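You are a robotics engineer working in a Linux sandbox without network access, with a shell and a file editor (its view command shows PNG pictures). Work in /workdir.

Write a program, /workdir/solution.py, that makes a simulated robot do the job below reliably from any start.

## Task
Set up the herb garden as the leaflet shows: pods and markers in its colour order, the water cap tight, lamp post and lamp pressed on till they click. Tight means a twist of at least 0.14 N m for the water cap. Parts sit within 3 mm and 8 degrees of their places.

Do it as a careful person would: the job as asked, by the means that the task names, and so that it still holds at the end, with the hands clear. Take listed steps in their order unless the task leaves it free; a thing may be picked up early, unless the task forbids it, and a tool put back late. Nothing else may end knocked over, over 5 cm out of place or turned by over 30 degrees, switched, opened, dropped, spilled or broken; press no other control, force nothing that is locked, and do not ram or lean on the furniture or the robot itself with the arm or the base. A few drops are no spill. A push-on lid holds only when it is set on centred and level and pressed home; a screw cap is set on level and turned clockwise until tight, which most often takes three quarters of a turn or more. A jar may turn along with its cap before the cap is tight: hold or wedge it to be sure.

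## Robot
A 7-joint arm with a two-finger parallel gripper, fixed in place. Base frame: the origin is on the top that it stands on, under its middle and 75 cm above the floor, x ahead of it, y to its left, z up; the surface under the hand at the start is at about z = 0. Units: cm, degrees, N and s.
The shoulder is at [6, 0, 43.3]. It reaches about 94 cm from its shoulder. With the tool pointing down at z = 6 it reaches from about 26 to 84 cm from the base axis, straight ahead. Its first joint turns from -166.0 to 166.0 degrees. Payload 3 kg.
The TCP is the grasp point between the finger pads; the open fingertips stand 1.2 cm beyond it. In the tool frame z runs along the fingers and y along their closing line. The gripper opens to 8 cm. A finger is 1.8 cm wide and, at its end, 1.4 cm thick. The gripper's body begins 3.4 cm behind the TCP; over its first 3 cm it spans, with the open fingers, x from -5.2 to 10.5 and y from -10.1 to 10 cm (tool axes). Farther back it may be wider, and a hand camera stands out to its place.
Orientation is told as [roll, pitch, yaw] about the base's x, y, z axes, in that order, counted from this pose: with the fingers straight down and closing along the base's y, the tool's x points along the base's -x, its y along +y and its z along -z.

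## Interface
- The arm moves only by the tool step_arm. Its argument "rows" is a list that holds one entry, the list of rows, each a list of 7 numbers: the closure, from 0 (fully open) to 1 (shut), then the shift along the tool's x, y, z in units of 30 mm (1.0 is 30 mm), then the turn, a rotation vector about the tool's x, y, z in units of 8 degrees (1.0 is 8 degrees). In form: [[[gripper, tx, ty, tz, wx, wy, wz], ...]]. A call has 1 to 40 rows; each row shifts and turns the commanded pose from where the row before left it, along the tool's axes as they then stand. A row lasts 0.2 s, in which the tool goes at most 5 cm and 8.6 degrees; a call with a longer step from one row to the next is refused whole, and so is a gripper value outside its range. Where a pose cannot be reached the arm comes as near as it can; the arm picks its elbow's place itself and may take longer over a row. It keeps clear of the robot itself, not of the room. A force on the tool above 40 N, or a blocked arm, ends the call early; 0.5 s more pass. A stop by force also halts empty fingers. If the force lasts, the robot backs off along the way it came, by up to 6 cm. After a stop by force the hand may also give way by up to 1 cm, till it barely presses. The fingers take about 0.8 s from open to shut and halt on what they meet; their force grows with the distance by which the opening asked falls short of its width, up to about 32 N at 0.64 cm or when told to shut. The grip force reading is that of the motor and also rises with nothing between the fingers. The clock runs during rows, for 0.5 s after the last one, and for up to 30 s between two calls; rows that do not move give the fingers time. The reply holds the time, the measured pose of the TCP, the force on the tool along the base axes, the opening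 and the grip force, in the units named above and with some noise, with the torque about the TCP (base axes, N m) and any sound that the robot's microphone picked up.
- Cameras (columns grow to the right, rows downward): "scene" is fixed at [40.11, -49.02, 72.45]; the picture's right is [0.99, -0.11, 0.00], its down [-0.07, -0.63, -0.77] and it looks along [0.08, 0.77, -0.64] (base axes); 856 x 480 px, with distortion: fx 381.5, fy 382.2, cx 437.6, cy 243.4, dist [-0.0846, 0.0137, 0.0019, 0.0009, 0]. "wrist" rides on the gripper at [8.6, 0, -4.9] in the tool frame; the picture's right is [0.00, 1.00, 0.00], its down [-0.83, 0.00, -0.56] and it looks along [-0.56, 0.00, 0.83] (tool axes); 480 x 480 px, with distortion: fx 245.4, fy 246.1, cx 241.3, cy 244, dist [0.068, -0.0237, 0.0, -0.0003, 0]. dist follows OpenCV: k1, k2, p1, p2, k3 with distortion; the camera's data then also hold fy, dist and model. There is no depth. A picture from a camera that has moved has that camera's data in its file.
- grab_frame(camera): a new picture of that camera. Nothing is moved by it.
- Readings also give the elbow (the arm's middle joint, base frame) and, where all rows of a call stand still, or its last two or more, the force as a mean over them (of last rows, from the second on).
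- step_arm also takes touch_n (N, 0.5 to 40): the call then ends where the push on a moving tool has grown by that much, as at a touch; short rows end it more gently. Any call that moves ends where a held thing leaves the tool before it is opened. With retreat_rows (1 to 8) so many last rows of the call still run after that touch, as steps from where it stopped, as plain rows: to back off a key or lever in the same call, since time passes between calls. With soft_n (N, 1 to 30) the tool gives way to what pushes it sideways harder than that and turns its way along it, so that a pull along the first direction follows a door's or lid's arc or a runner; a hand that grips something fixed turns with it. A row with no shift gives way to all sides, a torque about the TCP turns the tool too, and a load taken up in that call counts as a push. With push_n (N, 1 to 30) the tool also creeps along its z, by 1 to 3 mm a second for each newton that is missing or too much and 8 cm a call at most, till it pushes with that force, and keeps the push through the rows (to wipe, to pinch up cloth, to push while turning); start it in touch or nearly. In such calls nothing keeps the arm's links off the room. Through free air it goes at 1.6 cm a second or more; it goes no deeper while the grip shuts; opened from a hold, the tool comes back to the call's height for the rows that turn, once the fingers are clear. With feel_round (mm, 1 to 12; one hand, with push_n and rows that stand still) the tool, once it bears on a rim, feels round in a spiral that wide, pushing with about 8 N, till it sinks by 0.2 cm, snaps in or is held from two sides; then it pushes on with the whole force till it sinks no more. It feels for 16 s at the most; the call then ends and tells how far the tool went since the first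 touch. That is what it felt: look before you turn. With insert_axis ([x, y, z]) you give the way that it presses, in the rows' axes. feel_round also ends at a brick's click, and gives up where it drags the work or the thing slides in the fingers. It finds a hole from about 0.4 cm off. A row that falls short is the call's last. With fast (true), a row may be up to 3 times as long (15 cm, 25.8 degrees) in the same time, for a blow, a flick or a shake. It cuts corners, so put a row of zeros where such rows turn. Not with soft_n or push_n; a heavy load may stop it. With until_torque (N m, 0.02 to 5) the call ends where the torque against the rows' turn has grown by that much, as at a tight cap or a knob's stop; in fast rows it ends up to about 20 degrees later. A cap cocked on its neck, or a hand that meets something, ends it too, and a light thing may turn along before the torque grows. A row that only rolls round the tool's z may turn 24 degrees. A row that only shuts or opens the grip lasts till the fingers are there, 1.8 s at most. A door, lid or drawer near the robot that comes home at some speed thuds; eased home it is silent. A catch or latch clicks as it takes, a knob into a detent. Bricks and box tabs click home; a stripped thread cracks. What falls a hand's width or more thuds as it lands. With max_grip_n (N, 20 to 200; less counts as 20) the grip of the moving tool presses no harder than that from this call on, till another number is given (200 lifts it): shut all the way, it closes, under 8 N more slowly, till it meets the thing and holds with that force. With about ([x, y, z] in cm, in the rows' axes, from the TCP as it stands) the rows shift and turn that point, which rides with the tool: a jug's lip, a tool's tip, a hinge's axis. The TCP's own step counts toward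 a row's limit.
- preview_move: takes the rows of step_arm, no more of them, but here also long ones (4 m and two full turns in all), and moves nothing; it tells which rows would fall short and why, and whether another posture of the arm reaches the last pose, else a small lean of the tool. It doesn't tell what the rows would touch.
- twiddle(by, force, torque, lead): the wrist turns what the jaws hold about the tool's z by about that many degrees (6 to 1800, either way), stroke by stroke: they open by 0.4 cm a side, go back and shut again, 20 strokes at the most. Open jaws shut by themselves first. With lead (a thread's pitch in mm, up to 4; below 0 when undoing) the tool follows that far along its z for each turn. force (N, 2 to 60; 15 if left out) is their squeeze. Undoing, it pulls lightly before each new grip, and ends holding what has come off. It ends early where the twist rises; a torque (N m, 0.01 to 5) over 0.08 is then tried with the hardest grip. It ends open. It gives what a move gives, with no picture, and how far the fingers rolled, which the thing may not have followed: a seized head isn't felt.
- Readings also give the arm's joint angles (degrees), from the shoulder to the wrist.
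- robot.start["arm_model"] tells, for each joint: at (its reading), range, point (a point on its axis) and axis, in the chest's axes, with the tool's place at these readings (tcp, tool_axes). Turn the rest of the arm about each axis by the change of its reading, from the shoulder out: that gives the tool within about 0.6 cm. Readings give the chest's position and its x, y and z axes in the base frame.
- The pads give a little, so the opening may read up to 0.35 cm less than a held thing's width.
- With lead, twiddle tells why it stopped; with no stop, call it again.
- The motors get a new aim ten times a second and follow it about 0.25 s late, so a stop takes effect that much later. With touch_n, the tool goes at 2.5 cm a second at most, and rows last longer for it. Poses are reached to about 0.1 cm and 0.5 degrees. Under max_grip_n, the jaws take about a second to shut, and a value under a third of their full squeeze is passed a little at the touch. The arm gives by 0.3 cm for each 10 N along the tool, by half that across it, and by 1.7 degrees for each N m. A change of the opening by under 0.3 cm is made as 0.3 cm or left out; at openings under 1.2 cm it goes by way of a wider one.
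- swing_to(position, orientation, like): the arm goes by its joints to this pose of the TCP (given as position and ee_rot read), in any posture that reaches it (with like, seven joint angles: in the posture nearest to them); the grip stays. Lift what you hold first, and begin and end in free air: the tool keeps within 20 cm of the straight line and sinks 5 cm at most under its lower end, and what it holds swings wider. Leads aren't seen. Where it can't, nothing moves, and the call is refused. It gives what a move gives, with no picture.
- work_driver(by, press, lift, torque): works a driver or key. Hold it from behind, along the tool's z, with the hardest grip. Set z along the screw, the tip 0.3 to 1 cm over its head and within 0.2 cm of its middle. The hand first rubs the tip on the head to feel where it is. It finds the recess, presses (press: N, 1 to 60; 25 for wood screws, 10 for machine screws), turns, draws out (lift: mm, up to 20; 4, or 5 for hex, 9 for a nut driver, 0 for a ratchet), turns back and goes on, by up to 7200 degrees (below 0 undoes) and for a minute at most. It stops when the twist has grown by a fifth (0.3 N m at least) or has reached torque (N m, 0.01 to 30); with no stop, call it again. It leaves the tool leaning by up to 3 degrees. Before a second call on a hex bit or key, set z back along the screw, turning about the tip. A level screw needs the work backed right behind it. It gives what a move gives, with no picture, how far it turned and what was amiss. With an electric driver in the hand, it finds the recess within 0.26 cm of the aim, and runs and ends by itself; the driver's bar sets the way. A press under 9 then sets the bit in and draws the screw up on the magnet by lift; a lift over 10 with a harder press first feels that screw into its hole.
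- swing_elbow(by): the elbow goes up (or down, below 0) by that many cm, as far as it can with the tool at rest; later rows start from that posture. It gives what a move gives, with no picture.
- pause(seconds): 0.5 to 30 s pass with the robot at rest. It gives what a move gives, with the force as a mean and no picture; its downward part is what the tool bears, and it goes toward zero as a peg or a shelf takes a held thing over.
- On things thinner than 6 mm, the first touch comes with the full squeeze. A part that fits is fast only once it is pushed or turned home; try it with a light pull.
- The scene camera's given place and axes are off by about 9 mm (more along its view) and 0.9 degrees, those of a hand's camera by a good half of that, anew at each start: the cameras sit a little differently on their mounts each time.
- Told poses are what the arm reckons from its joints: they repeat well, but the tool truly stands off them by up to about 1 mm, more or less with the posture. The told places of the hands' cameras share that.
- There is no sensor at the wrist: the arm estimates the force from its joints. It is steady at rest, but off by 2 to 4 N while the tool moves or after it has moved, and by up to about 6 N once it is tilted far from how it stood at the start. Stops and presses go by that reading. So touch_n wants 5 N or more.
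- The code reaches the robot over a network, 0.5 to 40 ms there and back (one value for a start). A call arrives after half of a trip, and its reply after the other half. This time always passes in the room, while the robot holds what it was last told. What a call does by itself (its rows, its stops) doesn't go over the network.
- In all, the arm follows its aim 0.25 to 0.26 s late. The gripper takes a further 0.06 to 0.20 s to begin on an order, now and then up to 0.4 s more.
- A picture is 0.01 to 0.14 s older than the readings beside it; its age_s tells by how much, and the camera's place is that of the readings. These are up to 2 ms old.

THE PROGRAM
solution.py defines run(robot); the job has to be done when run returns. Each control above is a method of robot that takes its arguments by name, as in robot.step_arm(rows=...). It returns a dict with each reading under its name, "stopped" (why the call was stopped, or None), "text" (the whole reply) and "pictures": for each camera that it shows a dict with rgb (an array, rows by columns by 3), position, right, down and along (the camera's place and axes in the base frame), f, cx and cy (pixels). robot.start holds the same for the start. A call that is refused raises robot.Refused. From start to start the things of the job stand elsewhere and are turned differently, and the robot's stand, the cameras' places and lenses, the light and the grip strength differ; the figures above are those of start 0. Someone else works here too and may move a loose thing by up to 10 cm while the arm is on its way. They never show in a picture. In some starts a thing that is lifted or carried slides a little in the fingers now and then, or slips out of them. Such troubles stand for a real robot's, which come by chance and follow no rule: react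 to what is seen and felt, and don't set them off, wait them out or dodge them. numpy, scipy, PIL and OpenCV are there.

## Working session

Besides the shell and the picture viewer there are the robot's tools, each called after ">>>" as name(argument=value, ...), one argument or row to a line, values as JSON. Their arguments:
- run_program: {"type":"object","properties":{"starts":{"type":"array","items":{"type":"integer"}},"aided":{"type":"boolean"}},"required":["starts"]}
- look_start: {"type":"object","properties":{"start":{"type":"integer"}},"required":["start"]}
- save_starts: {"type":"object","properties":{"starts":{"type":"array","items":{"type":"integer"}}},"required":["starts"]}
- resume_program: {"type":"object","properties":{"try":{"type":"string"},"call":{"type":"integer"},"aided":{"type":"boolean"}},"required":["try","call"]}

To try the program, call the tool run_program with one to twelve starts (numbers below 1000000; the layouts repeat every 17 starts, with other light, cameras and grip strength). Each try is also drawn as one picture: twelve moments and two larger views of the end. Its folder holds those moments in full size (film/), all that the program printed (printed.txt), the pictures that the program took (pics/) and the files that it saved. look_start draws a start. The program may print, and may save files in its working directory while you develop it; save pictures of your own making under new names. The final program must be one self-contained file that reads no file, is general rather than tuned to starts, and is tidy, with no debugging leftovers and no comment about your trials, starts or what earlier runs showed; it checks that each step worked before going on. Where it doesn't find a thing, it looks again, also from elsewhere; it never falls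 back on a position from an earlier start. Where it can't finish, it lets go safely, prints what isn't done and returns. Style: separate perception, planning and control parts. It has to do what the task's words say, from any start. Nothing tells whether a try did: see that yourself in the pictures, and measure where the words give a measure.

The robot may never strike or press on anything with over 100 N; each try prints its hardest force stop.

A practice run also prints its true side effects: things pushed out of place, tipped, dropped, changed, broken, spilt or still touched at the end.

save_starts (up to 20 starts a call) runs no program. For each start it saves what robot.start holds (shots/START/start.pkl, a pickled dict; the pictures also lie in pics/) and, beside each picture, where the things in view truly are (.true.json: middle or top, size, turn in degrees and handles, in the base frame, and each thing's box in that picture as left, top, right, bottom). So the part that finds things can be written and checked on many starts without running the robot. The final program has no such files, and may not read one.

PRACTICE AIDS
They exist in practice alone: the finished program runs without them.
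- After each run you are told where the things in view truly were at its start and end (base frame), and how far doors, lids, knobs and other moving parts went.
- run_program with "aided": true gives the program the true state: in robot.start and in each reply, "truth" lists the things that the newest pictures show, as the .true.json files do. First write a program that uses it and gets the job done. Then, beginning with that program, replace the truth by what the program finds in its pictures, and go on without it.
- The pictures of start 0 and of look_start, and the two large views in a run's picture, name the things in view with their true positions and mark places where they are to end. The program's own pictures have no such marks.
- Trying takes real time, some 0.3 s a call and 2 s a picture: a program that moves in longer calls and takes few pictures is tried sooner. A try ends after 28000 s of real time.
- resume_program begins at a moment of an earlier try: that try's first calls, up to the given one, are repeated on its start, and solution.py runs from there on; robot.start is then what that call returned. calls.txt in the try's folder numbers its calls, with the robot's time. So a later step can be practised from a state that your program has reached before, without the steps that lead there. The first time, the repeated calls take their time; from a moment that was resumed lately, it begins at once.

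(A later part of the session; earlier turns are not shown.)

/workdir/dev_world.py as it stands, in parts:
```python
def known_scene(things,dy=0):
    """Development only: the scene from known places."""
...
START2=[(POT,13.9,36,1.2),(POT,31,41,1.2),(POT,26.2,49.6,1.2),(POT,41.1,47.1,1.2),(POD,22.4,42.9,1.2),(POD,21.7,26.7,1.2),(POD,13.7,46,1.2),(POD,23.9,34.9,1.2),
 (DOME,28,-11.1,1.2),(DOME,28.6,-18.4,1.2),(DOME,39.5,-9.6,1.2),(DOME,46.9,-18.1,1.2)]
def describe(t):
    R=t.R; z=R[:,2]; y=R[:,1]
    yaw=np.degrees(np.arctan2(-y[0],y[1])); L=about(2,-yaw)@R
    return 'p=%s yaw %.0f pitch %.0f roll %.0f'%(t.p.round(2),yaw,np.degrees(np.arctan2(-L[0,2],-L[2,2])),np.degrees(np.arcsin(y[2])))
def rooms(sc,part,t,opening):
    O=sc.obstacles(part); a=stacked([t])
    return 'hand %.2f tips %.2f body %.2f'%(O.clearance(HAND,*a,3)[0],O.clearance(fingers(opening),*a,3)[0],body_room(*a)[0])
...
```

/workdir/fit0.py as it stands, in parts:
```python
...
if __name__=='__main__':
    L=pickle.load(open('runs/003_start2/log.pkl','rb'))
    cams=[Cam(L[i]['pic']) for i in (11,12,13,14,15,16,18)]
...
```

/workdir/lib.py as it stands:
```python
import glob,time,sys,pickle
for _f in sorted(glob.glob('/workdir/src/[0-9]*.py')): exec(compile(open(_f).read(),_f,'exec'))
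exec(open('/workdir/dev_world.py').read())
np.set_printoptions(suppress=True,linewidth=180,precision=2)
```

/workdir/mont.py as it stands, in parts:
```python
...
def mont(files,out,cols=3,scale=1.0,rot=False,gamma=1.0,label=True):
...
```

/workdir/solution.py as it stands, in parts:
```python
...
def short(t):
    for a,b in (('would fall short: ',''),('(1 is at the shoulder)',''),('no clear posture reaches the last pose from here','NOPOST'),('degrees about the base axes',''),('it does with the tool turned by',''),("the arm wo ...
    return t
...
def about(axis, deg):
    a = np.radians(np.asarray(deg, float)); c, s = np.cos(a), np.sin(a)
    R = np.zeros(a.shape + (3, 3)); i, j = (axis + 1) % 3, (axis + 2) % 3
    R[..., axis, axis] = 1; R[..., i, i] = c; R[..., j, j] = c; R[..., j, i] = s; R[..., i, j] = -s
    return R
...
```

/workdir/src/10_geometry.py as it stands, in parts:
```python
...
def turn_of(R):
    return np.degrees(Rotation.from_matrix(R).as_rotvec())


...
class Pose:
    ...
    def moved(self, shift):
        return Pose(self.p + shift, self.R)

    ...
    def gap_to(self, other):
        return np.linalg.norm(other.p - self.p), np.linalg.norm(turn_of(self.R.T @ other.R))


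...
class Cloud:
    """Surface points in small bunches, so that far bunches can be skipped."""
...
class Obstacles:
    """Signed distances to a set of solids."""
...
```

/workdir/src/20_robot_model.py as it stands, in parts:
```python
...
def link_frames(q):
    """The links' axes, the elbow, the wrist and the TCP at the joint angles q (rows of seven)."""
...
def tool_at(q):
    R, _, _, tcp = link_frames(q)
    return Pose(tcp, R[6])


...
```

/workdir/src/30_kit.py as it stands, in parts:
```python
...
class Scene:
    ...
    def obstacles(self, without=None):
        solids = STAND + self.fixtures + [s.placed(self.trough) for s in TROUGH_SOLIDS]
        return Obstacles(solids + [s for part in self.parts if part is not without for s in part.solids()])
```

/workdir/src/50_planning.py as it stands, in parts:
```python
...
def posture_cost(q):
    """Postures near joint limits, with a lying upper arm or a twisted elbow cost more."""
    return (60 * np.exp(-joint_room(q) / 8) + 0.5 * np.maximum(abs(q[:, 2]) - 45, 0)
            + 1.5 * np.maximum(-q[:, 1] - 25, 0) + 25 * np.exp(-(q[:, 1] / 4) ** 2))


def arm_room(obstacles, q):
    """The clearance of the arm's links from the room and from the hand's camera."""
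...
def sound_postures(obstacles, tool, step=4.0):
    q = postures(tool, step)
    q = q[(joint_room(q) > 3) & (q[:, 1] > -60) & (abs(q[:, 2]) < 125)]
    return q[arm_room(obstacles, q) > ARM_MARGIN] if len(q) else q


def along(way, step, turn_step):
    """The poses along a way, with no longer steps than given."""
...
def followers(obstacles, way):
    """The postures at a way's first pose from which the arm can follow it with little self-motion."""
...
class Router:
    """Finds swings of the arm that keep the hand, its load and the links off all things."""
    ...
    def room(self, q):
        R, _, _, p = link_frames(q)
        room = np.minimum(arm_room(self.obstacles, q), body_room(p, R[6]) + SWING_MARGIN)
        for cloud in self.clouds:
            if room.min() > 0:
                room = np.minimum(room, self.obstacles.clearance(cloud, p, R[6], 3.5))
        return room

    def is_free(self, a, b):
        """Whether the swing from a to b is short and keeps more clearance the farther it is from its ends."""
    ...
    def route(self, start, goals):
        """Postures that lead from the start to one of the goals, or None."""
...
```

```bash
cd /workdir; cat > src/60_control.py <<'E'


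# ======================================================================================
# Control
# ======================================================================================

class Trouble(Exception):
    """A step did not go as planned."""


def reading_pose(reply):
    return Pose(reply['position'], Rotation.from_euler('xyz', reply['ee_rot'], degrees=True).as_matrix() @ DOWN)


class Arm:
    """Moves the arm, and keeps track of the pose that it was last told (its aim)."""

    def __init__(self, robot):
        self.robot = robot
        self.note(robot.start)
        self.aim = self.tool
        self.closure = 1 - self.gap / FULL_OPENING

    def note(self, reply):
        self.reply = reply
        self.tool = reading_pose(reply)
        self.q = np.array(reply['joint angles'], float)
        self.gap = float(reply['finger_gap'])
        self.force = np.array(reply['contact_force'], float)

    def rows_through(self, poses):
        rows = []
        for a, b in zip(poses, poses[1:]):
            step = a.inv() * b
            rows.append([float(v) for v in (np.clip(self.closure, 0, 1), *(step.p / 3), *(turn_of(step.R) / 8))])
        return rows

    def still(self, count):
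        return self.rows_through([self.aim] * (count + 1))

    def run(self, rows, **options):
        self.note(self.robot.step_arm(rows=[rows], **options))

    def follow(self, poses, **options):
        """Goes through the poses, one a row. False if it was stopped or fell short."""
        poses = [self.aim] + list(poses)
        for k in range(0, len(poses) - 1, 40):
            stretch = poses[k:k + 41]
            self.run(self.rows_through(stretch), **options)
            shift, angle = self.tool.gap_to(stretch[-1])
            if self.reply['stopped'] or shift > 0.6 or angle > 2.5:
                self.aim = self.tool
                return False
            self.aim = stretch[-1]
        return True

    def glide(self, way, step=1.2, **options):
        return self.follow(along([self.aim] + list(way), step, min(5.0, 8 * step))[1:], **options)

    def can_glide(self, way):
        rows = self.rows_through(along([self.aim] + list(way), 2.0, 7.0))
        return 'every row is in reach' in self.robot.preview_move(rows=[rows[:40]])['text']

    def settle(self, target, point=(0, 0, 0), tolerance=0.04):
        """Trims the aim till the point (tool frame) stands where it would with the tool at the target."""
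        for _ in range(4):
            error = target(point) - self.tool(point)
            if np.linalg.norm(error[:2]) < tolerance and abs(error[2]) < 2 * tolerance:
                break
            self.follow([self.aim.moved(0.7 * error)] * 2)

    def swing(self, q):
        target = tool_at(q)
        angles = Rotation.from_matrix(target.R @ DOWN).as_euler('xyz', degrees=True)
        self.note(self.robot.swing_to(position=target.p.tolist(), orientation=angles.tolist(), like=q.tolist()))
        shift, angle = self.tool.gap_to(target)
        arrived = not self.reply['stopped'] and shift < 0.6 and angle < 2.5
        self.aim = target if arrived else self.tool
        return arrived

    def open_to(self, opening):
        self.closure = 1 - opening / FULL_OPENING
        if abs(self.gap - opening) > 0.1:
            self.run(self.still(2))

    def shut(self):
        self.closure = 1.0
        self.run(self.still(3))
E
cat > dev_run.py <<'E'
import pickle,time
np.set_printoptions(suppress=True,linewidth=180,precision=2)
LOG=[]
def st(a,tag=''):
    r=a.reply; print('%6.1f'%r['time_s'],tag,describe(a.tool),'err',(a.tool.p-a.aim.p).round(2),'F',r['contact_force'],'M',r['moment'],'gap',r['finger_gap'],r['gripper_force'],r['stopped'] or '',[l for l in r['text'].split('\n') if ':' not in l or l.split(':')[0] not in KEYS])
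KEYS=('time_s','position','ee_rot','contact_force','moment','finger_gap','gripper_force','joint angles','elbow','chest position','chest axes')
def snap(a,tag='',cam='wrist',**extra):
    r=a.robot.grab_frame(camera=cam)
    LOG.append(dict(tag=tag,tool=(a.tool.p,a.tool.R),gap=a.gap,q=a.q,pic=r['pictures'][cam],truth=r.get('truth'),**extra)); pickle.dump(LOG,open('log.pkl','wb')); print('       pic',len(LOG)-1,tag)
    return r
def goto(a,sc,goals,part=None,load=None):
    O=sc.obstacles(part)
    if isinstance(goals,Pose): goals=sound_postures(O,goals)
    t=time.time(); path=Router(O,round(a.gap,1),load).route(a.q,goals)
    assert path is not None,'no route'
    for q in path:
        ok=a.swing(q)
        if not ok or abs(a.q-q).max()>3: print('   swing off',ok,q.round(),a.q,a.reply['stopped'])
    print('%6.1f'%a.reply['time_s'],'swung',len(path),a.q)
def TP(p,yaw,pitch,roll=0): return Pose(p,about(2,yaw)@about(0,roll)@about(1,pitch)@DOWN)
E
cat > build.sh <<'E'
#!/bin/bash
# build.sh [dev script]: solution.py from src (plus the development helpers)
cd /workdir
if [ -z "$1" ]; then cat src/[0-9]*.py > solution.py; else cat src/[0-9]*.py dev_world.py dev_run.py "$@" > solution.py; fi
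python3 -m py_compile solution.py && wc -l solution.py
E
chmod +x build.sh; mkdir -p ex; cat > ex/a.py <<'E'
def run(robot):
    a=Arm(robot); sc=known_scene(START2); part=sc.parts[0]; O=sc.obstacles(part)
    a.open_to(4.6)
    T=TP((17.8,-10.8-0.5,5.8),180,-12)
    print(rooms(sc,part,T,4.6))
    way=[T.moved(6*Z),T.moved(1.2*Z),T]
    goto(a,sc,followers(O,way)); snap(a,'hover'); print(a.can_glide(way[1:]))
    a.glide(way[1:2]); st(a); snap(a,'above')
    half=a.gap/2
    for off in (0.3,-0.3,0.2,-0.2,0.1,-0.1,0.05,-0.05,0.0):
        t=Pose((17.8,-9.0+off-half,5.8),T.R)
        a.glide([t.moved(1.25*Z)]); a.settle(t.moved(1.25*Z)); y0=a.tool.p[1]+half+9
        ok=a.glide([a.aim.moved(-1.25*Z)],0.08,touch_n=5); st(a,'off %.2f real %.2f -> %s'%(off,y0,ok))
        if ok: snap(a,'in')
        a.glide([Pose((*a.aim.p[:2],7.05),T.R)],0.3); st(a,'   up')
    snap(a,'end')
E
./build.sh ex/a.py
```

```text
880 solution.py
```

>>> run_program(
  starts=[2],
  aided=true,
)

```text
start 2: the program ran to its end; ended at 55 s after 50 calls; force stops 0; side effects: none; picture: runs/007_start2/film.png
truly, at the start (base frame, cm): net pot middle [13.9, 36.0, 4.1], turned -49.0 degrees; seed pod middle [22.4, 42.9, 4.6], turned 9.0 degrees; pod dome middle [28.0, -11.1, 3.4], turned -57.0 degrees; herb marker middle [18.0, -5.8, 3.4], turned -90.0 degrees; net pot middle [31.0, 41.0, 4.1], turned -90.0 degrees; seed pod middle [21.7, 26.7, 4.6], turned -126.0 degrees; pod dome middle [28.6, -18.4, 3.4], turned 167.0 degrees; herb marker middle [18.0, 4.2, 3.4], turned -90.0 degrees; net pot middle [26.2, 49.6, 4.1], turned 53.0 degrees; seed pod middle [13.7, 46.0, 4.6], turned -117.0 degrees; pod dome middle [39.5, -9.6, 3.4], turned -90.0 degrees; herb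 marker middle [18.0, -10.8, 3.4], turned -90.0 degrees; net pot middle [41.1, 47.1, 4.1], turned 148.0 degrees; seed pod middle [23.9, 34.9, 4.6], turned -123.0 degrees; pod dome middle [46.9, -18.1, 3.4], turned -28.0 degrees; herb marker middle [18.0, -0.8, 3.4], turned -90.0 degrees
truly, at the end (base frame, cm): net pot middle [13.9, 36.0, 4.1], turned -49.0 degrees; seed pod middle [22.4, 42.9, 4.6], turned 9.0 degrees; pod dome middle [28.0, -11.1, 3.4], turned -57.0 degrees; herb marker middle [18.0, -5.7, 3.4], turned -90.0 degrees; net pot middle [31.0, 41.0, 4.1], turned -90.0 degrees; seed pod middle [21.7, 26.7, 4.6], turned -126.0 degrees; pod dome middle [28.6, -18.4, 3.4], turned 167.0 degrees; herb marker middle [18.0, 4.2, 3.4], turned -90.0 degrees; net pot middle [26.2, 49.6, 4.1], turned 53.0 degrees; seed pod middle [13.7, 46.0, 4.6], turned -117.0 degrees; pod dome middle [39.5, -9.6, 3.4], turned -90.0 degrees; herb marker middle [18.0, -10.7, 3.4], turned -90.0 degrees; net pot middle [41.1, 47.1, 4.1], turned 148.0 degrees; seed pod middle [23.9, 34.9, 4.6], turned -123.0 degrees; pod dome middle [46.9, -18.1, 3.4], turned -28.0 degrees; herb marker middle [18.0, -0.8, 3.4], turned -90.0 degrees
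ol changed by as much as was asked; the commanded pose now lies on the row's line, as far along as the tool got"]
  43.2    up p=[ 17.83 -11.35   7.02] yaw -180 pitch -12 roll -0 err [ 0.02  0.01 -0.03] F [0.8, -0.2, -0.1] M [-0.11, 0.04, 0.09] gap 4.59 0.0  ["joints allow a turn about the tool's z of: [40.0, -10.0]"]
  46.8 off 0.05 real 0.06 -> False p=[ 17.83 -11.21   6.75] yaw -180 pitch -12 roll -0 err [0. 0. 0.] F [1.1, -0.4, 1.3] M [-0.06, -0.02, 0.01] gap 4.59 0.1 stopped in row 7: the force on the tool changed by as much as was asked; the commanded pose now lies on the row's line, as far along as the tool got ["joints allow a turn about the tool's z of: [40.0, -10.0]", "stopped in row 7: the force on the tool changed by as much as was asked; the commanded pose now lies on the row's line, as far along as the tool got"]
  47.6    up p=[ 17.81 -11.22   7.06] yaw 180 pitch -12 roll -0 err [-0.02 -0.01  0.01] F [0.9, -0.1, 0.0] M [-0.17, 0.03, 0.12] gap 4.59 0.0  ["joints allow a turn about the tool's z of: [40.0, -10.0]"]
  50.3 off -0.05 real -0.07 -> False p=[ 17.81 -11.35   6.75] yaw 180 pitch -12 roll -0 err [0. 0. 0.] F [1.5, 0.4, 2.3] M [-0.06, 0.23, 0.15] gap 4.59 0.5 stopped in row 7: the force on the tool changed by as much as was asked; the commanded pose now lies on the row's line, as far along as the tool got ["joints allow a turn about the tool's z of: [40.0, -10.0]", "stopped in row 7: the force on the tool changed by as much as was asked; the commanded pose now lies on the row's line, as far along as the tool got"]
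  51.1    up p=[ 17.84 -11.31   7.  ] yaw -180 pitch -12 roll 0 err [ 0.03  0.04 -0.05] F [1.2, -0.2, 0.0] M [0.04, 0.14, 0.21] gap 4.59 0.0  ["joints allow a turn about the tool's z of: [40.0, -10.0]"]
  53.7 off 0.00 real -0.03 -> False p=[ 17.81 -11.32   6.76] yaw -180 pitch -12 roll 0 err [0. 0. 0.] F [1.4, 0.3, 1.5] M [-0.01, 0.08, 0.06] gap 4.59 0.2 stopped in row 7: the force on the tool changed by as much as was asked; the commanded pose now lies on the row's line, as far along as the tool got ["joints allow a turn about the tool's z of: [40.0, -10.0]", "stopped in row 7: the force on the tool changed by as much as was asked; the commanded pose now lies on the row's line, as far along as the tool got"]
  54.5    up p=[ 17.81 -11.31   7.01] yaw 180 pitch -12 roll 0 err [ 0.    0.01 -0.04] F [1.4, 0.4, 0.5] M [-0.03, 0.02, 0.02] gap 4.59 0.1  ["joints allow a turn about the tool's z of: [40.0, -10.0]"]
       pic 2 end
```

```bash
cd /workdir; cut -c1-190 runs/007_start2/printed.txt; python3 - <<'E'
s=open('dev_run.py').read()
s=s.replace("r['stopped'] or '',[l for l in r['text'].split('\\n') if ':' not in l or l.split(':')[0] not in KEYS])","[l.replace(\"the force on the tool changed by as much as was asked; the commanded pose now lies on the row's line, as far along as the tool got\",'TOUCH') for l in r['text'].split('\\n') if l.split(':')[0] not in KEYS and not l.startswith('joints allow')] or '')")
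s=s.replace("def st(a,tag=''):","import builtins\n_OUT=[]\ndef print(*x):\n    _OUT.append(' '.join(map(str,x))); open('out.txt','w').write('\\n'.join(_OUT)+'\\n')\ndef st(a,tag=''):")
open('dev_run.py','w').write(s)
E
python3 mont.py runs/007_start2 $(ls runs/007_start2/pics | grep wrist.png | cut -c1-3 | tail -3) -c 3 -s 1
```

```text
hand 0.63 tips 0.00 body 2.19
   swing off True [-36.  14.   8. 163. 150.  -8.   2.] [-37.7  13.7  11.1 164.2 144.7  -8.4   8.3] None
   swing off True [-24.  23.   2. 160. 147. -10.  11.] [-24.8  23.3   4.  160.1 144.3  -9.8  15.1] None
   8.0 swung 3 [-24.8  23.3   4.  160.1 144.3  -9.8  15.1]
       pic 0 hover
True
   9.7  p=[ 17.79 -11.33   6.94] yaw 180 pitch -12 roll -0 err [-0.01 -0.03 -0.06] F [1.3, 0.3, 0.9] M [-0.07, 0.05, 0.13] gap 4.59 0.0  ["joints allow a turn about the tool's z of: [40.0, -
       pic 1 above
  16.3 off 0.30 real 0.28 -> False p=[ 17.75 -11.04   6.75] yaw 180 pitch -12 roll -0 err [0. 0. 0.] F [0.6, 0.8, 2.3] M [-0.12, 0.04, 0.08] gap 4.59 0.0 stopped in row 7: the force on the t
  17.1    up p=[ 17.77 -11.     6.98] yaw -180 pitch -12 roll 0 err [ 0.02  0.04 -0.07] F [0.6, 0.1, 0.5] M [-0.02, -0.03, -0.04] gap 4.59 0.0  ["joints allow a turn about the tool's z of: [
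  20.9 off -0.30 real -0.29 -> False p=[ 17.83 -11.57   6.77] yaw -180 pitch -12 roll 0 err [0. 0. 0.] F [0.4, 0.5, 2.5] M [0.01, -0.1, 0.1] gap 4.59 0.1 stopped in row 7: the force on the t
  21.6    up p=[ 17.8  -11.58   6.99] yaw 180 pitch -12 roll 0 err [-0.03 -0.01 -0.06] F [0.1, 0.4, 1.2] M [-0.3, 0.06, 0.1] gap 4.59 0.0  ["joints allow a turn about the tool's z of: [50.0,
  27.1 off 0.20 real 0.20 -> False p=[ 17.83 -11.05   6.74] yaw 180 pitch -12 roll 0 err [0. 0. 0.] F [-0.1, 1.1, 2.6] M [-0.03, -0.06, 0.08] gap 4.59 0.0 stopped in row 7: the force on the 
  28.1    up p=[ 17.8  -11.07   7.03] yaw 180 pitch -12 roll 0 err [-0.03 -0.02 -0.02] F [-0.3, 0.5, 1.0] M [-0.01, -0.03, -0.01] gap 4.59 0.1  ["joints allow a turn about the tool's z of: [
  31.9 off -0.20 real -0.20 -> False p=[ 17.79 -11.53   6.75] yaw 180 pitch -12 roll 0 err [0. 0. 0.] F [-0.1, 1.1, 3.4] M [-0.15, -0.23, 0.23] gap 4.59 0.1 stopped in row 8: the force on th
  32.6    up p=[ 17.79 -11.5    7.01] yaw -180 pitch -12 roll 0 err [ 0.    0.03 -0.04] F [-0.4, 1.1, 0.8] M [-0.11, -0.02, -0.04] gap 4.59 0.0  ["joints allow a turn about the tool's z of: 
  35.2 off 0.10 real 0.08 -> False p=[ 17.79 -11.22   6.76] yaw -180 pitch -12 roll -0 err [0. 0. 0.] F [-0.1, 0.4, 2.0] M [-0.1, -0.09, 0.09] gap 4.59 0.0 stopped in row 7: the force on the
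  36.0    up p=[ 17.78 -11.2    7.06] yaw 180 pitch -12 roll 0 err [-0.01  0.02  0.01] F [-0.1, 0.4, 0.6] M [-0.04, -0.06, 0.02] gap 4.59 0.1  ["joints allow a turn about the tool's z of: [4
  42.4 off -0.10 real -0.10 -> False p=[ 17.81 -11.36   6.76] yaw 180 pitch -12 roll 0 err [0. 0. 0.] F [1.2, 0.5, 2.1] M [0.03, 0.09, 0.14] gap 4.59 0.1 stopped in row 7: the force on the t
  43.2    up p=[ 17.83 -11.35   7.02] yaw -180 pitch -12 roll -0 err [ 0.02  0.01 -0.03] F [0.8, -0.2, -0.1] M [-0.11, 0.04, 0.09] gap 4.59 0.0  ["joints allow a turn about the tool's z of: 
  46.8 off 0.05 real 0.06 -> False p=[ 17.83 -11.21   6.75] yaw -180 pitch -12 roll -0 err [0. 0. 0.] F [1.1, -0.4, 1.3] M [-0.06, -0.02, 0.01] gap 4.59 0.1 stopped in row 7: the force on th
  47.6    up p=[ 17.81 -11.22   7.06] yaw 180 pitch -12 roll -0 err [-0.02 -0.01  0.01] F [0.9, -0.1, 0.0] M [-0.17, 0.03, 0.12] gap 4.59 0.0  ["joints allow a turn about the tool's z of: [4
  50.3 off -0.05 real -0.07 -> False p=[ 17.81 -11.35   6.75] yaw 180 pitch -12 roll -0 err [0. 0. 0.] F [1.5, 0.4, 2.3] M [-0.06, 0.23, 0.15] gap 4.59 0.5 stopped in row 7: the force on the
  51.1    up p=[ 17.84 -11.31   7.  ] yaw -180 pitch -12 roll 0 err [ 0.03  0.04 -0.05] F [1.2, -0.2, 0.0] M [0.04, 0.14, 0.21] gap 4.59 0.0  ["joints allow a turn about the tool's z of: [40
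  53.7 off 0.00 real -0.03 -> False p=[ 17.81 -11.32   6.76] yaw -180 pitch -12 roll 0 err [0. 0. 0.] F [1.4, 0.3, 1.5] M [-0.01, 0.08, 0.06] gap 4.59 0.2 stopped in row 7: the force on the 
  54.5    up p=[ 17.81 -11.31   7.01] yaw 180 pitch -12 roll 0 err [ 0.    0.01 -0.04] F [1.4, 0.4, 0.5] M [-0.03, 0.02, 0.02] gap 4.59 0.1  ["joints allow a turn about the tool's z of: [40.
       pic 2 end
```

View /workdir/tmp/m.png

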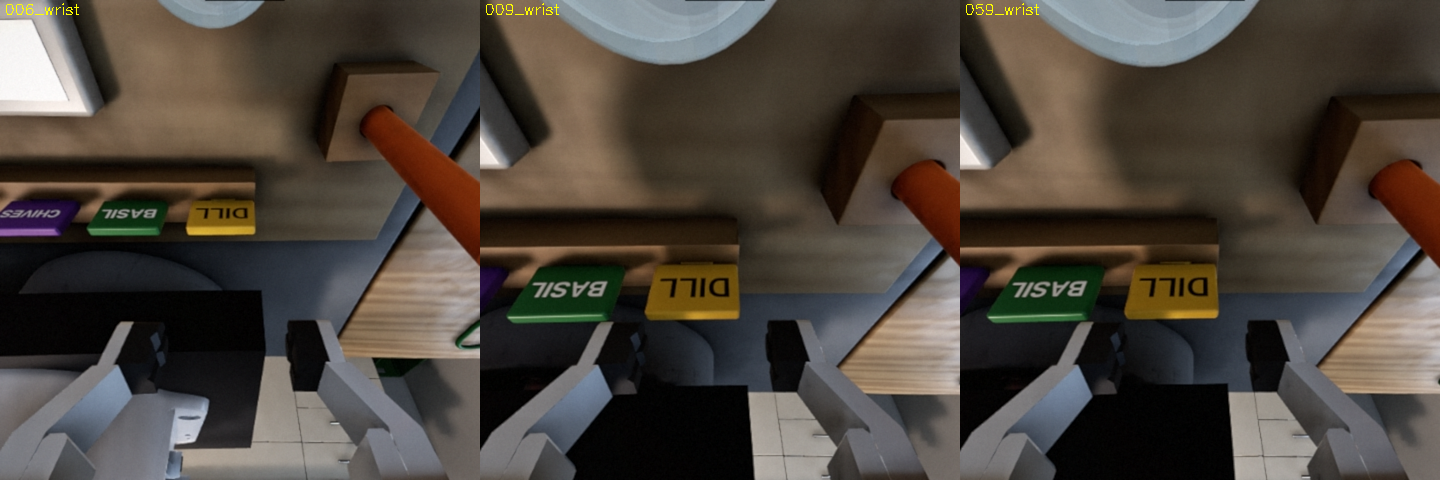

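```bash
cd /workdir
cat > ex/a.py <<'E'
def skewed(part,skew,pitch,u,h,out):
    return part.pose*Pose(about(2,skew)@[u,0,h],about(2,skew+180*out)@about(1,pitch)@DOWN)
def run(robot):
    a=Arm(robot); sc=known_scene(START2,0.05); part=sc.parts[0]; O=sc.obstacles(part)
    a.open_to(4.4)
    T=skewed(part,-26,-14,0.3,4.1,1)
    print(rooms(sc,part,T,4.4))
    way=[T.moved(6*Z),T.moved(1.8*Z),T]
    goto(a,sc,followers(O,way)); snap(a,'hover'); print(a.can_glide(way[1:]))
    a.glide(way[1:2]); a.settle(way[1]); st(a)
    a.glide([a.aim.moved(-1.8*Z)],0.15,touch_n=6); st(a,'down'); snap(a,'down')
    a.shut(); st(a,'shut'); snap(a,'shut')
    a.glide([a.aim.moved(2.2*Z)],0.2); st(a,'lift'); snap(a,'lift')
    a.glide([a.aim.moved(4*Z)],0.6); st(a,'lift'); snap(a,'lift2')
    held=T.inv()*part.pose
    goal=sc.trough*Pose(SLOTS[2]-1.7*Z); G=goal*held.inv()
    way=[G.moved(7*Z),G.moved(2.2*Z),G]
    goto(a,sc,followers(O,way),part,Cloud(held(MARKER.cloud.points.reshape(-1,3)))); snap(a,'over'); st(a)
    a.glide(way[1:2]); a.settle(way[1],held.p); snap(a,'entry'); st(a)
    ok=a.glide([a.aim.moved(-2.4*Z)],0.1,touch_n=5); st(a,'insert %.2f'%(a.tool.p[2]-G.p[2])); snap(a,'inserted')
    if a.tool.p[2]-G.p[2]>1:
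        a.run(a.still(3),push_n=8,feel_round=4,insert_axis=(a.aim.R.T@-Z).tolist()); a.aim=a.tool; st(a,'feel %.2f'%(a.tool.p[2]-G.p[2])); snap(a,'felt')
    a.open_to(4.6); st(a,'open'); a.glide([a.aim.moved(6*Z)]); snap(a,'after'); part.pose=goal
    # roll trick on the green one
    part=sc.parts[1]; O=sc.obstacles(part)
    R=about(0,10)@about(2,180)@about(1,-14)@DOWN
    corner=np.array([0.9*np.sign((R.T@-Z)[0]),-2.3,1.2])
    T=Pose(np.array([18.05,-5.75+1.8+0.12,5.4-0.15])-R@corner,R)
    print(rooms(sc,part,T,4.6))
    way=[T.moved(6*Z),T.moved(0.6*Z),T]
    goto(a,sc,followers(O,way)); snap(a,'hover')
    a.glide(way[1:2]); a.settle(way[1],corner); st(a)
    a.glide([a.aim.moved(-0.8*Z)],0.08,touch_n=5); st(a,'dip'); print((a.tool(corner))); snap(a,'dip')
    a.glide([a.aim.moved(0.04*Z)],0.08); st(a,'ease'); print((a.tool(corner)))
    a.glide([a.aim.moved(-0.8*Y)],0.06,touch_n=5); st(a,'push'); print((a.tool(corner))); snap(a,'push')
    a.glide([a.aim.moved(0.9*(about(0,10)@-Z))],0.08,touch_n=7); st(a,'slide'); print((a.tool(corner))); snap(a,'slide')
    a.glide([a.aim.moved(3*Z)],0.3); snap(a,'end')
E
./build.sh ex/a.py
```

```text
905 solution.py
```

>>> run_program(
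  starts=[2],
  aided=true,
)

```text
start 2: the program crashed; ended at 23 s after 17 calls; force stops 0; side effects: hg marker3 is still touched; picture: runs/008_start2/film.png
truly, at the start (base frame, cm): net pot middle [13.9, 36.0, 4.1], turned -49.0 degrees; seed pod middle [22.4, 42.9, 4.6], turned 9.0 degrees; pod dome middle [28.0, -11.1, 3.4], turned -57.0 degrees; herb marker middle [18.0, -5.8, 3.4], turned -90.0 degrees; net pot middle [31.0, 41.0, 4.1], turned -90.0 degrees; seed pod middle [21.7, 26.7, 4.6], turned -126.0 degrees; pod dome middle [28.6, -18.4, 3.4], turned 167.0 degrees; herb marker middle [18.0, 4.2, 3.4], turned -90.0 degrees; net pot middle [26.2, 49.6, 4.1], turned 53.0 degrees; seed pod middle [13.7, 46.0, 4.6], turned -117.0 degrees; pod dome middle [39.5, -9.6, 3.4], turned -90.0 degrees; herb marker middle [18.0, -10.8, 3.4], turned -90.0 degrees; net pot middle [41.1, 47.1, 4.1], turned 148.0 degrees; seed pod middle [23.9, 34.9, 4.6], turned -123.0 degrees; pod dome middle [46.9, -18.1, 3.4], turned -28.0 degrees; herb marker middle [18.0, -0.8, 3.4], turned -90.0 degrees
truly, at the end (base frame, cm): net pot middle [13.9, 36.0, 4.1], turned -49.0 degrees; seed pod middle [22.4, 42.9, 4.6], turned 9.0 degrees; pod dome middle [28.0, -11.1, 3.4], turned -57.0 degrees; herb marker middle [18.0, -5.8, 3.4], turned -90.0 degrees; net pot middle [31.0, 41.0, 4.1], turned -90.0 degrees; seed pod middle [21.7, 26.7, 4.6], turned -126.0 degrees; pod dome middle [28.6, -18.4, 3.4], turned 167.0 degrees; herb marker middle [18.0, 4.2, 3.4], turned -90.0 degrees; net pot middle [26.2, 49.6, 4.1], turned 53.0 degrees; seed pod middle [13.7, 46.0, 4.6], turned -117.0 degrees; pod dome middle [39.5, -9.6, 3.4], turned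 -90.0 degrees; herb marker middle [36.8, -13.1, 18.1], turned -3.0 degrees; net pot middle [41.1, 47.1, 4.1], turned 148.0 degrees; seed pod middle [23.9, 34.9, 4.6], turned -123.0 degrees; pod dome middle [46.9, -18.1, 3.4], turned -28.0 degrees; herb marker middle [18.0, -0.8, 3.4], turned -90.0 degrees
Traceback (most recent call last):
  File "solution.py", line 886, in run
    goto(a,sc,followers(O,way),part,Cloud(held(MARKER.cloud.points.reshape(-1,3)))); snap(a,'over'); st(a)
    ~~~~^^^^^^^^^^^^^^^^^^^^^^^^^^^^^^^^^^^^^^^^^^^^^^^^^^^^^^^^^^^^^^^^^^^^^^^^^^^
  File "solution.py", line 865, in goto
    ok=a.swing(q)
  File "solution.py", line 806, in swing
    self.note(self.robot.swing_to(position=target.p.tolist(), orientation=angles.tolist(), like=q.tolist()))
              ~~~~~~~~~~~~~~~~~~~^^^^^^^^^^^^^^^^^^^^^^^^^^^^^^^^^^^^^^^^^^^^^^^^^^^^^^^^^^^^^^^^^^^^^^^^^^
Refused: it found no way there; nothing moved
```

```bash
cd /workdir; cat > lm.py <<'E'
"""lm.py run ids... : montage of logged pictures"""
import sys,pickle,glob,cv2,numpy as np,argparse
from mont import mont
a=argparse.ArgumentParser(); a.add_argument('run'); a.add_argument('ids',nargs='*',type=int); a.add_argument('-c',type=int,default=4); a.add_argument('-s',type=float,default=0.8); a.add_argument('-g',type=float,default=0.8); a.add_argument('-w',default='0,0,480,480')
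a=a.parse_args(); d=sorted(glob.glob('runs/*'))[-1] if a.run=='-' else glob.glob(f'runs/{int(a.run):03d}_*')[0]
L=pickle.load(open(d+'/log.pkl','rb')); x,y,w,h=map(int,a.w.split(',')); ims=[]
for i in a.ids or range(len(L)):
    im=L[i]['pic']['rgb'][...,::-1]
    im=im[y:y+h,x:x+w] if im.shape[1]==480 else cv2.resize(im,(w,w*480//856))
    im=cv2.resize((255*(im/255.)**a.g).astype(np.uint8),None,fx=a.s,fy=a.s,interpolation=cv2.INTER_CUBIC if a.s>1 else cv2.INTER_AREA)
    cv2.putText(im,f"{i} {L[i]['tag']}",(3,13),0,0.45,(0,255,255),1); ims.append(im)
mont(ims,'tmp/m.png',a.c)
E
cat runs/008*/out.txt | cut -c1-330; python3 lm.py - -c 5 -s 1 -w 80,130,300,260
```

```text
hand 0.91 tips 0.27 body 3.08
   swing off True [-47.  16.  17. 162. 150. -10.  26.] [-49.1  15.8  21.4 162.8 144.  -10.1  33.8] None
   swing off True [-45.  26.  17. 156. 146. -15.  32.] [-46.4  26.6  19.7 157.  142.7 -15.1  35.9] None
   8.8 swung 3 [-46.4  26.6  19.7 157.  142.7 -15.1  35.9]
       pic 0 hover
True
  10.2  p=[ 18.24 -10.86   7.25] yaw 154 pitch -14 roll 0 err [-0.03  0.02 -0.05] F [-0.3, -0.3, 2.0] M [0.06, -0.08, 0.09] gap 4.4 0.0 
  13.2 down p=[ 18.24 -10.87   5.41] yaw 154 pitch -14 roll 0 err [-0.03  0.01 -0.09] F [-0.4, 0.9, 2.4] M [-0.09, -0.07, 0.13] gap 4.4 0.0 
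       pic 1 down
  14.8 shut p=[ 18.24 -10.87   5.43] yaw 154 pitch -14 roll 0 err [-0.03  0.01 -0.07] F [-0.3, 0.9, 2.7] M [-0.07, -0.04, 0.11] gap 3.38 30.2 ['mean force: [-0.27, 0.9, 2.63]']
       pic 2 shut
  17.6 lift p=[ 18.22 -10.9    7.64] yaw 154 pitch -14 roll 0 err [-0.05 -0.02 -0.06] F [0.7, 0.8, -0.5] M [-0.12, 0.07, -0.05] gap 3.38 30.1 
       pic 3 lift
  19.6 lift p=[ 18.25 -10.9   11.58] yaw 154 pitch -14 roll 0 err [-0.02 -0.02 -0.12] F [0.4, 0.0, 0.4] M [-0.14, 0.02, -0.06] gap 3.38 29.6 
       pic 4 lift2
```

View /workdir/tmp/m.png

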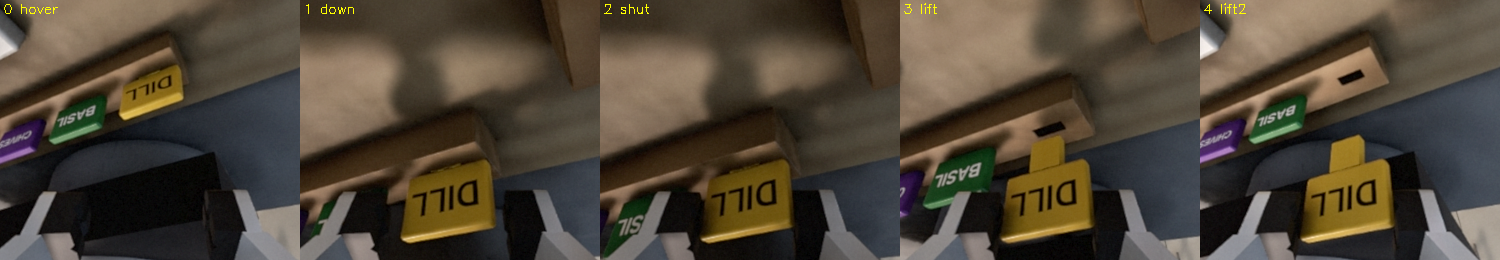

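```bash
cd /workdir
cat > tmp/p3.py <<'E'
exec(open('lib.py').read())
L=pickle.load(open('runs/008_start2/log.pkl','rb')); q=L[4]['q']
sc=known_scene(START2,0.05); part=sc.parts[0]; O=sc.obstacles(part)
T=part.pose*Pose(about(2,-26)@[.3,0,4.1],about(2,154)@about(1,-14)@DOWN)
held=T.inv()*part.pose
goal=sc.trough*Pose(SLOTS[2]-1.7*Z); G=goal*held.inv()
way=[G.moved(7*Z),G.moved(2.2*Z),G]; F=followers(O,way); print(F[::4].round(),posture_cost(F[::4]).round())
t=time.time(); path=[q]+Router(O,3.4,Cloud(held(MARKER.cloud.points.reshape(-1,3)))).route(q,F); print(time.time()-t)
for a,b in zip(path,path[1:]):
    print(a.round(),'->',b.round())
    for s in np.linspace(0,1,6):
        c=a+s*(b-a); print('    ',describe(tool_at(c)),arm_room(O,c[None]).round(1),link_frames(c)[1].round())
E
python3 tmp/p3.py
```

```text
[[ 128.   39.  -86.  162.   72.   55. -178.]
 [ 128.   14.  -90.  164.   52.   35. -166.]
 [ -72.   22.   85.  167.  -31.   26. -109.]
 [ -73.   32.   82.  165.  -48.   32.  -97.]
 [ -76.   51.   80.  162.  -67.   48.  -85.]
 [ -53.  -30.   93.  162.   67.   47. -175.]
 [ -32.   -3.   65.  166.   35.   27. -154.]
 [ 108.  -18.  -92.  167.  -22.   24. -115.]
 [ 108.  -27.  -97.  166.  -39.   28. -103.]
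 [ 106.  -40.  -99.  164.  -57.   38.  -91.]] [33. 40. 44. 37. 31. 45. 45. 49. 50. 65.]
0.1563253402709961
[-47.  26.  21. 157. 142. -15.  37.] -> [-53.  20.  34. 136. 160. -29. -64.]
     p=[ 18.25 -10.9   11.58] yaw 154 pitch -14 roll 0 [7.5] [ 22. -13.  68.]
     p=[ 22.08 -11.89  12.56] yaw 171 pitch -11 roll -3 [7.4] [ 22. -13.  69.]
     p=[ 25.85 -12.64  13.91] yaw -171 pitch -7 roll -4 [7.] [ 21. -13.  69.]
     p=[ 29.55 -13.15  15.62] yaw -154 pitch -3 roll -4 [7.2] [ 21. -12.  70.]
     p=[ 33.14 -13.41  17.69] yaw -136 pitch -1 roll -3 [8.] [ 20. -12.  70.]
     p=[ 36.59 -13.41  20.07] yaw -119 pitch 1 roll -0 [9.2] [ 20. -11.  71.]
[-53.  20.  34. 136. 160. -29. -64.] -> [   3.   -2.   29.  167.   30.   26. -151.]
     p=[ 36.59 -13.41  20.07] yaw -119 pitch 1 roll -0 [9.2] [ 20. -11.  71.]
     p=[ 40.66 -13.36  19.68] yaw -65 pitch -10 roll 7 [9.9] [20. -7. 72.]
     p=[45.63 -7.8  20.26] yaw -10 pitch -20 roll 3 [10.5] [19. -3. 73.]
     p=[46.56  2.1  20.4 ] yaw 45 pitch -20 roll -4 [11.1] [18.  0. 74.]
     p=[41.2  11.64 19.55] yaw 100 pitch -15 roll -6 [11.6] [15.  3. 75.]
     p=[31.57 16.02 18.2 ] yaw 154 pitch -14 roll 0 [9.8] [12.  4. 75.]
```

```bash
cd /workdir; cat > ex/a.py <<'E'
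def run(robot):
    a=Arm(robot); sc=known_scene(START2,0.05); O=Obstacles([box(-30,60,-60,100,-5,13),box(16,19,18,21,0,19),box(50,90,-8,40,0,30),box(63,90,-80,100,0,150)]+STAND)
    rng=np.random.default_rng(1); R=Router(O,8.0); out=[]
    while len(out)<90:
        t=TP(rng.uniform([22,-18,17],[42,45,27]),rng.uniform(-180,180),rng.uniform(-30,45)*rng.random())
        Q=sound_postures(O,t)
        if not len(Q): continue
        q=Q[rng.integers(len(Q))]
        if R.room(q[None])[0]<3 or not R.is_free(a.q,q): continue
        q0=a.q; t0=a.reply['time_s']
        try:
            ok=a.swing(q); out.append((q0,q,a.q,a.reply['time_s']-t0,ok,a.reply['text']))
        except robot.Refused as e: out.append((q0,q,None,0,False,str(e)))
        pickle.dump(out,open('sw.pkl','wb'))
E
./build.sh ex/a.py
```

```text
882 solution.py
```

>>> run_program(
  starts=[2],
  aided=true,
)

```text
start 2: the program ran to its end; ended at 362 s after 90 calls; force stops 0; side effects: none; picture: runs/009_start2/film.png
truly, at the start (base frame, cm): net pot middle [13.9, 36.0, 4.1], turned -49.0 degrees; seed pod middle [22.4, 42.9, 4.6], turned 9.0 degrees; pod dome middle [28.0, -11.1, 3.4], turned -57.0 degrees; herb marker middle [18.0, -5.8, 3.4], turned -90.0 degrees; net pot middle [31.0, 41.0, 4.1], turned -90.0 degrees; seed pod middle [21.7, 26.7, 4.6], turned -126.0 degrees; pod dome middle [28.6, -18.4, 3.4], turned 167.0 degrees; herb marker middle [18.0, 4.2, 3.4], turned -90.0 degrees; net pot middle [26.2, 49.6, 4.1], turned 53.0 degrees; seed pod middle [13.7, 46.0, 4.6], turned -117.0 degrees; pod dome middle [39.5, -9.6, 3.4], turned -90.0 degrees; herb marker middle [18.0, -10.8, 3.4], turned -90.0 degrees; net pot middle [41.1, 47.1, 4.1], turned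 148.0 degrees; seed pod middle [23.9, 34.9, 4.6], turned -123.0 degrees; pod dome middle [46.9, -18.1, 3.4], turned -28.0 degrees; herb marker middle [18.0, -0.8, 3.4], turned -90.0 degrees
truly, at the end (base frame, cm): net pot middle [13.9, 36.0, 4.1], turned -49.0 degrees; seed pod middle [22.4, 42.9, 4.6], turned 9.0 degrees; pod dome middle [28.0, -11.1, 3.4], turned -57.0 degrees; herb marker middle [18.0, -5.8, 3.4], turned -90.0 degrees; net pot middle [31.0, 41.0, 4.1], turned -90.0 degrees; seed pod middle [21.7, 26.7, 4.6], turned -126.0 degrees; herb marker middle [18.0, 4.2, 3.4], turned -90.0 degrees; net pot middle [26.2, 49.6, 4.1], turned 53.0 degrees; seed pod middle [13.7, 46.0, 4.6], turned -117.0 degrees; pod dome middle [39.5, -9.6, 3.4], turned -90.0 degrees; herb marker middle [18.0, -10.8, 3.4], turned -90.0 degrees; net pot middle [41.1, 47.1, 4.1], turned 148.0 degrees; seed pod middle [23.9, 34.9, 4.6], turned -123.0 degrees; pod dome middle [46.9, -18.1, 3.4], turned -28.0 degrees; herb marker middle [18.0, -0.8, 3.4], turned -90.0 degrees; water cap middle [17.5, 11.2, 2.2], turned -90.0 degrees
```

```bash
cd /workdir; cat > tmp/p4.py <<'E'
exec(open('lib.py').read())
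S=pickle.load(open(glob.glob('runs/009*/sw.pkl')[0],'rb'))
print(len(S),sum(s[2] is None for s in S)); print(S[0][5][-300:])
for q0,q,q1,dt,ok,txt in S:
    sh=np.linspace(0,1,30)[:,None]; c=q0+sh*(q-q0); p=link_frames(c)[3]
    dev=np.linalg.norm(p-p[0]-sh*(p[-1]-p[0]),axis=1).max(); sink=min(p[0,2],p[-1,2])-p[:,2].min()
    if q1 is None or abs(q1-q).max()>6 or not ok: print(q0.round().astype(int),q.round().astype(int),'REF' if q1 is None else (q1-q).round().astype(int),'%.1fs dev %.0f sink %.1f'%(dt,dev,sink),'' if ok or q1 is None else txt[-100:])
print([(round(abs(q1-q0).max()),round(dt,1)) for q0,q,q1,dt,ok,txt in S[:25] if q1 is not None])
E
python3 tmp/p4.py
```

```text
90 3
2, -3.1, 161.2]
contact_force: [0.9, 0.1, 1.9]
moment: [-0.04, 0.03, 0.12]
finger_gap: 7.99
gripper_force: 0.0
joint angles: [83.6, 20.0, -23.8, 136.7, 24.1, 27.7, -121.9]
elbow: [11.29, 17.41, 70.4]
chest position: [-0.0, -0.01, 43.31]
chest axes: [[1.0, 0.0, 0.0], [0.0, 1.0, 0.0], [0.0, 0.0, 1.0]]
[ -16   40   61  143 -145   29  -66] [ -64    9  119  162  -19   21 -184] [ 5  1 -6  0 -4  1  3] 3.6s dev 6 sink 0.0 
[-49  -7  92 148   4  31  71] [ -70   16  105  170  -48   21 -168] REF 0.0s dev 3 sink 0.0 
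[ 19 -16  16 164   8  32 -24] [ -92   17  100  161  150  -29 -104] [ 1  3  0  1 -5 -2  6] 4.0s dev 12 sink 2.8 
[ 112  -22  -96  165  113  -24 -104] [  94  -14  -99  155  146  -14 -176] [ -3  -1   6   2 -10  -1  12] 2.2s dev 1 sink 0.0 
[-64  10  72 160 159 -16 -52] [-107   18  118  167  142  -26    8] REF 0.0s dev 1 sink 0.0 
[  97  -26 -110  159  117  -30 -142] [ 102  -19 -119  151  141  -26 -140] [-5 -3  6  1 -7 -2  7] 1.2s dev 1 sink 0.0 
[  35   11   22  140    9   42 -147] [ 22   1  30 157 151 -19  84] [ 9  0 -9  0  0  0  0] 6.2s dev 12 sink 0.0 
[-34  16  76 160 137 -24   8] [ 117  -14 -117  161  134  -18   40] [-5 -1  6  1 -6 -1  7] 6.2s dev 8 sink 0.0 
[-50  25  61 147 130 -30 -28] [-61 -21  81 169 150   1  84] REF 0.0s dev 2 sink 0.0 
[(193, 5.3), (45, 2.1), (144, 4.2), (170, 4.6), (115, 3.5), (150, 5.1), (69, 2.3), (111, 4.0), (241, 6.4), (316, 8.1), (154, 4.4), (199, 6.4), (228, 6.1), (152, 4.3), (97, 3.5), (247, 6.6), (186, 5.1), (140, 4.7), (150, 4.3), (116, 4.1), (82, 2.6), (59, 2.2), (81, 2.7), (86, 2.8), (230, 6.1)]
```

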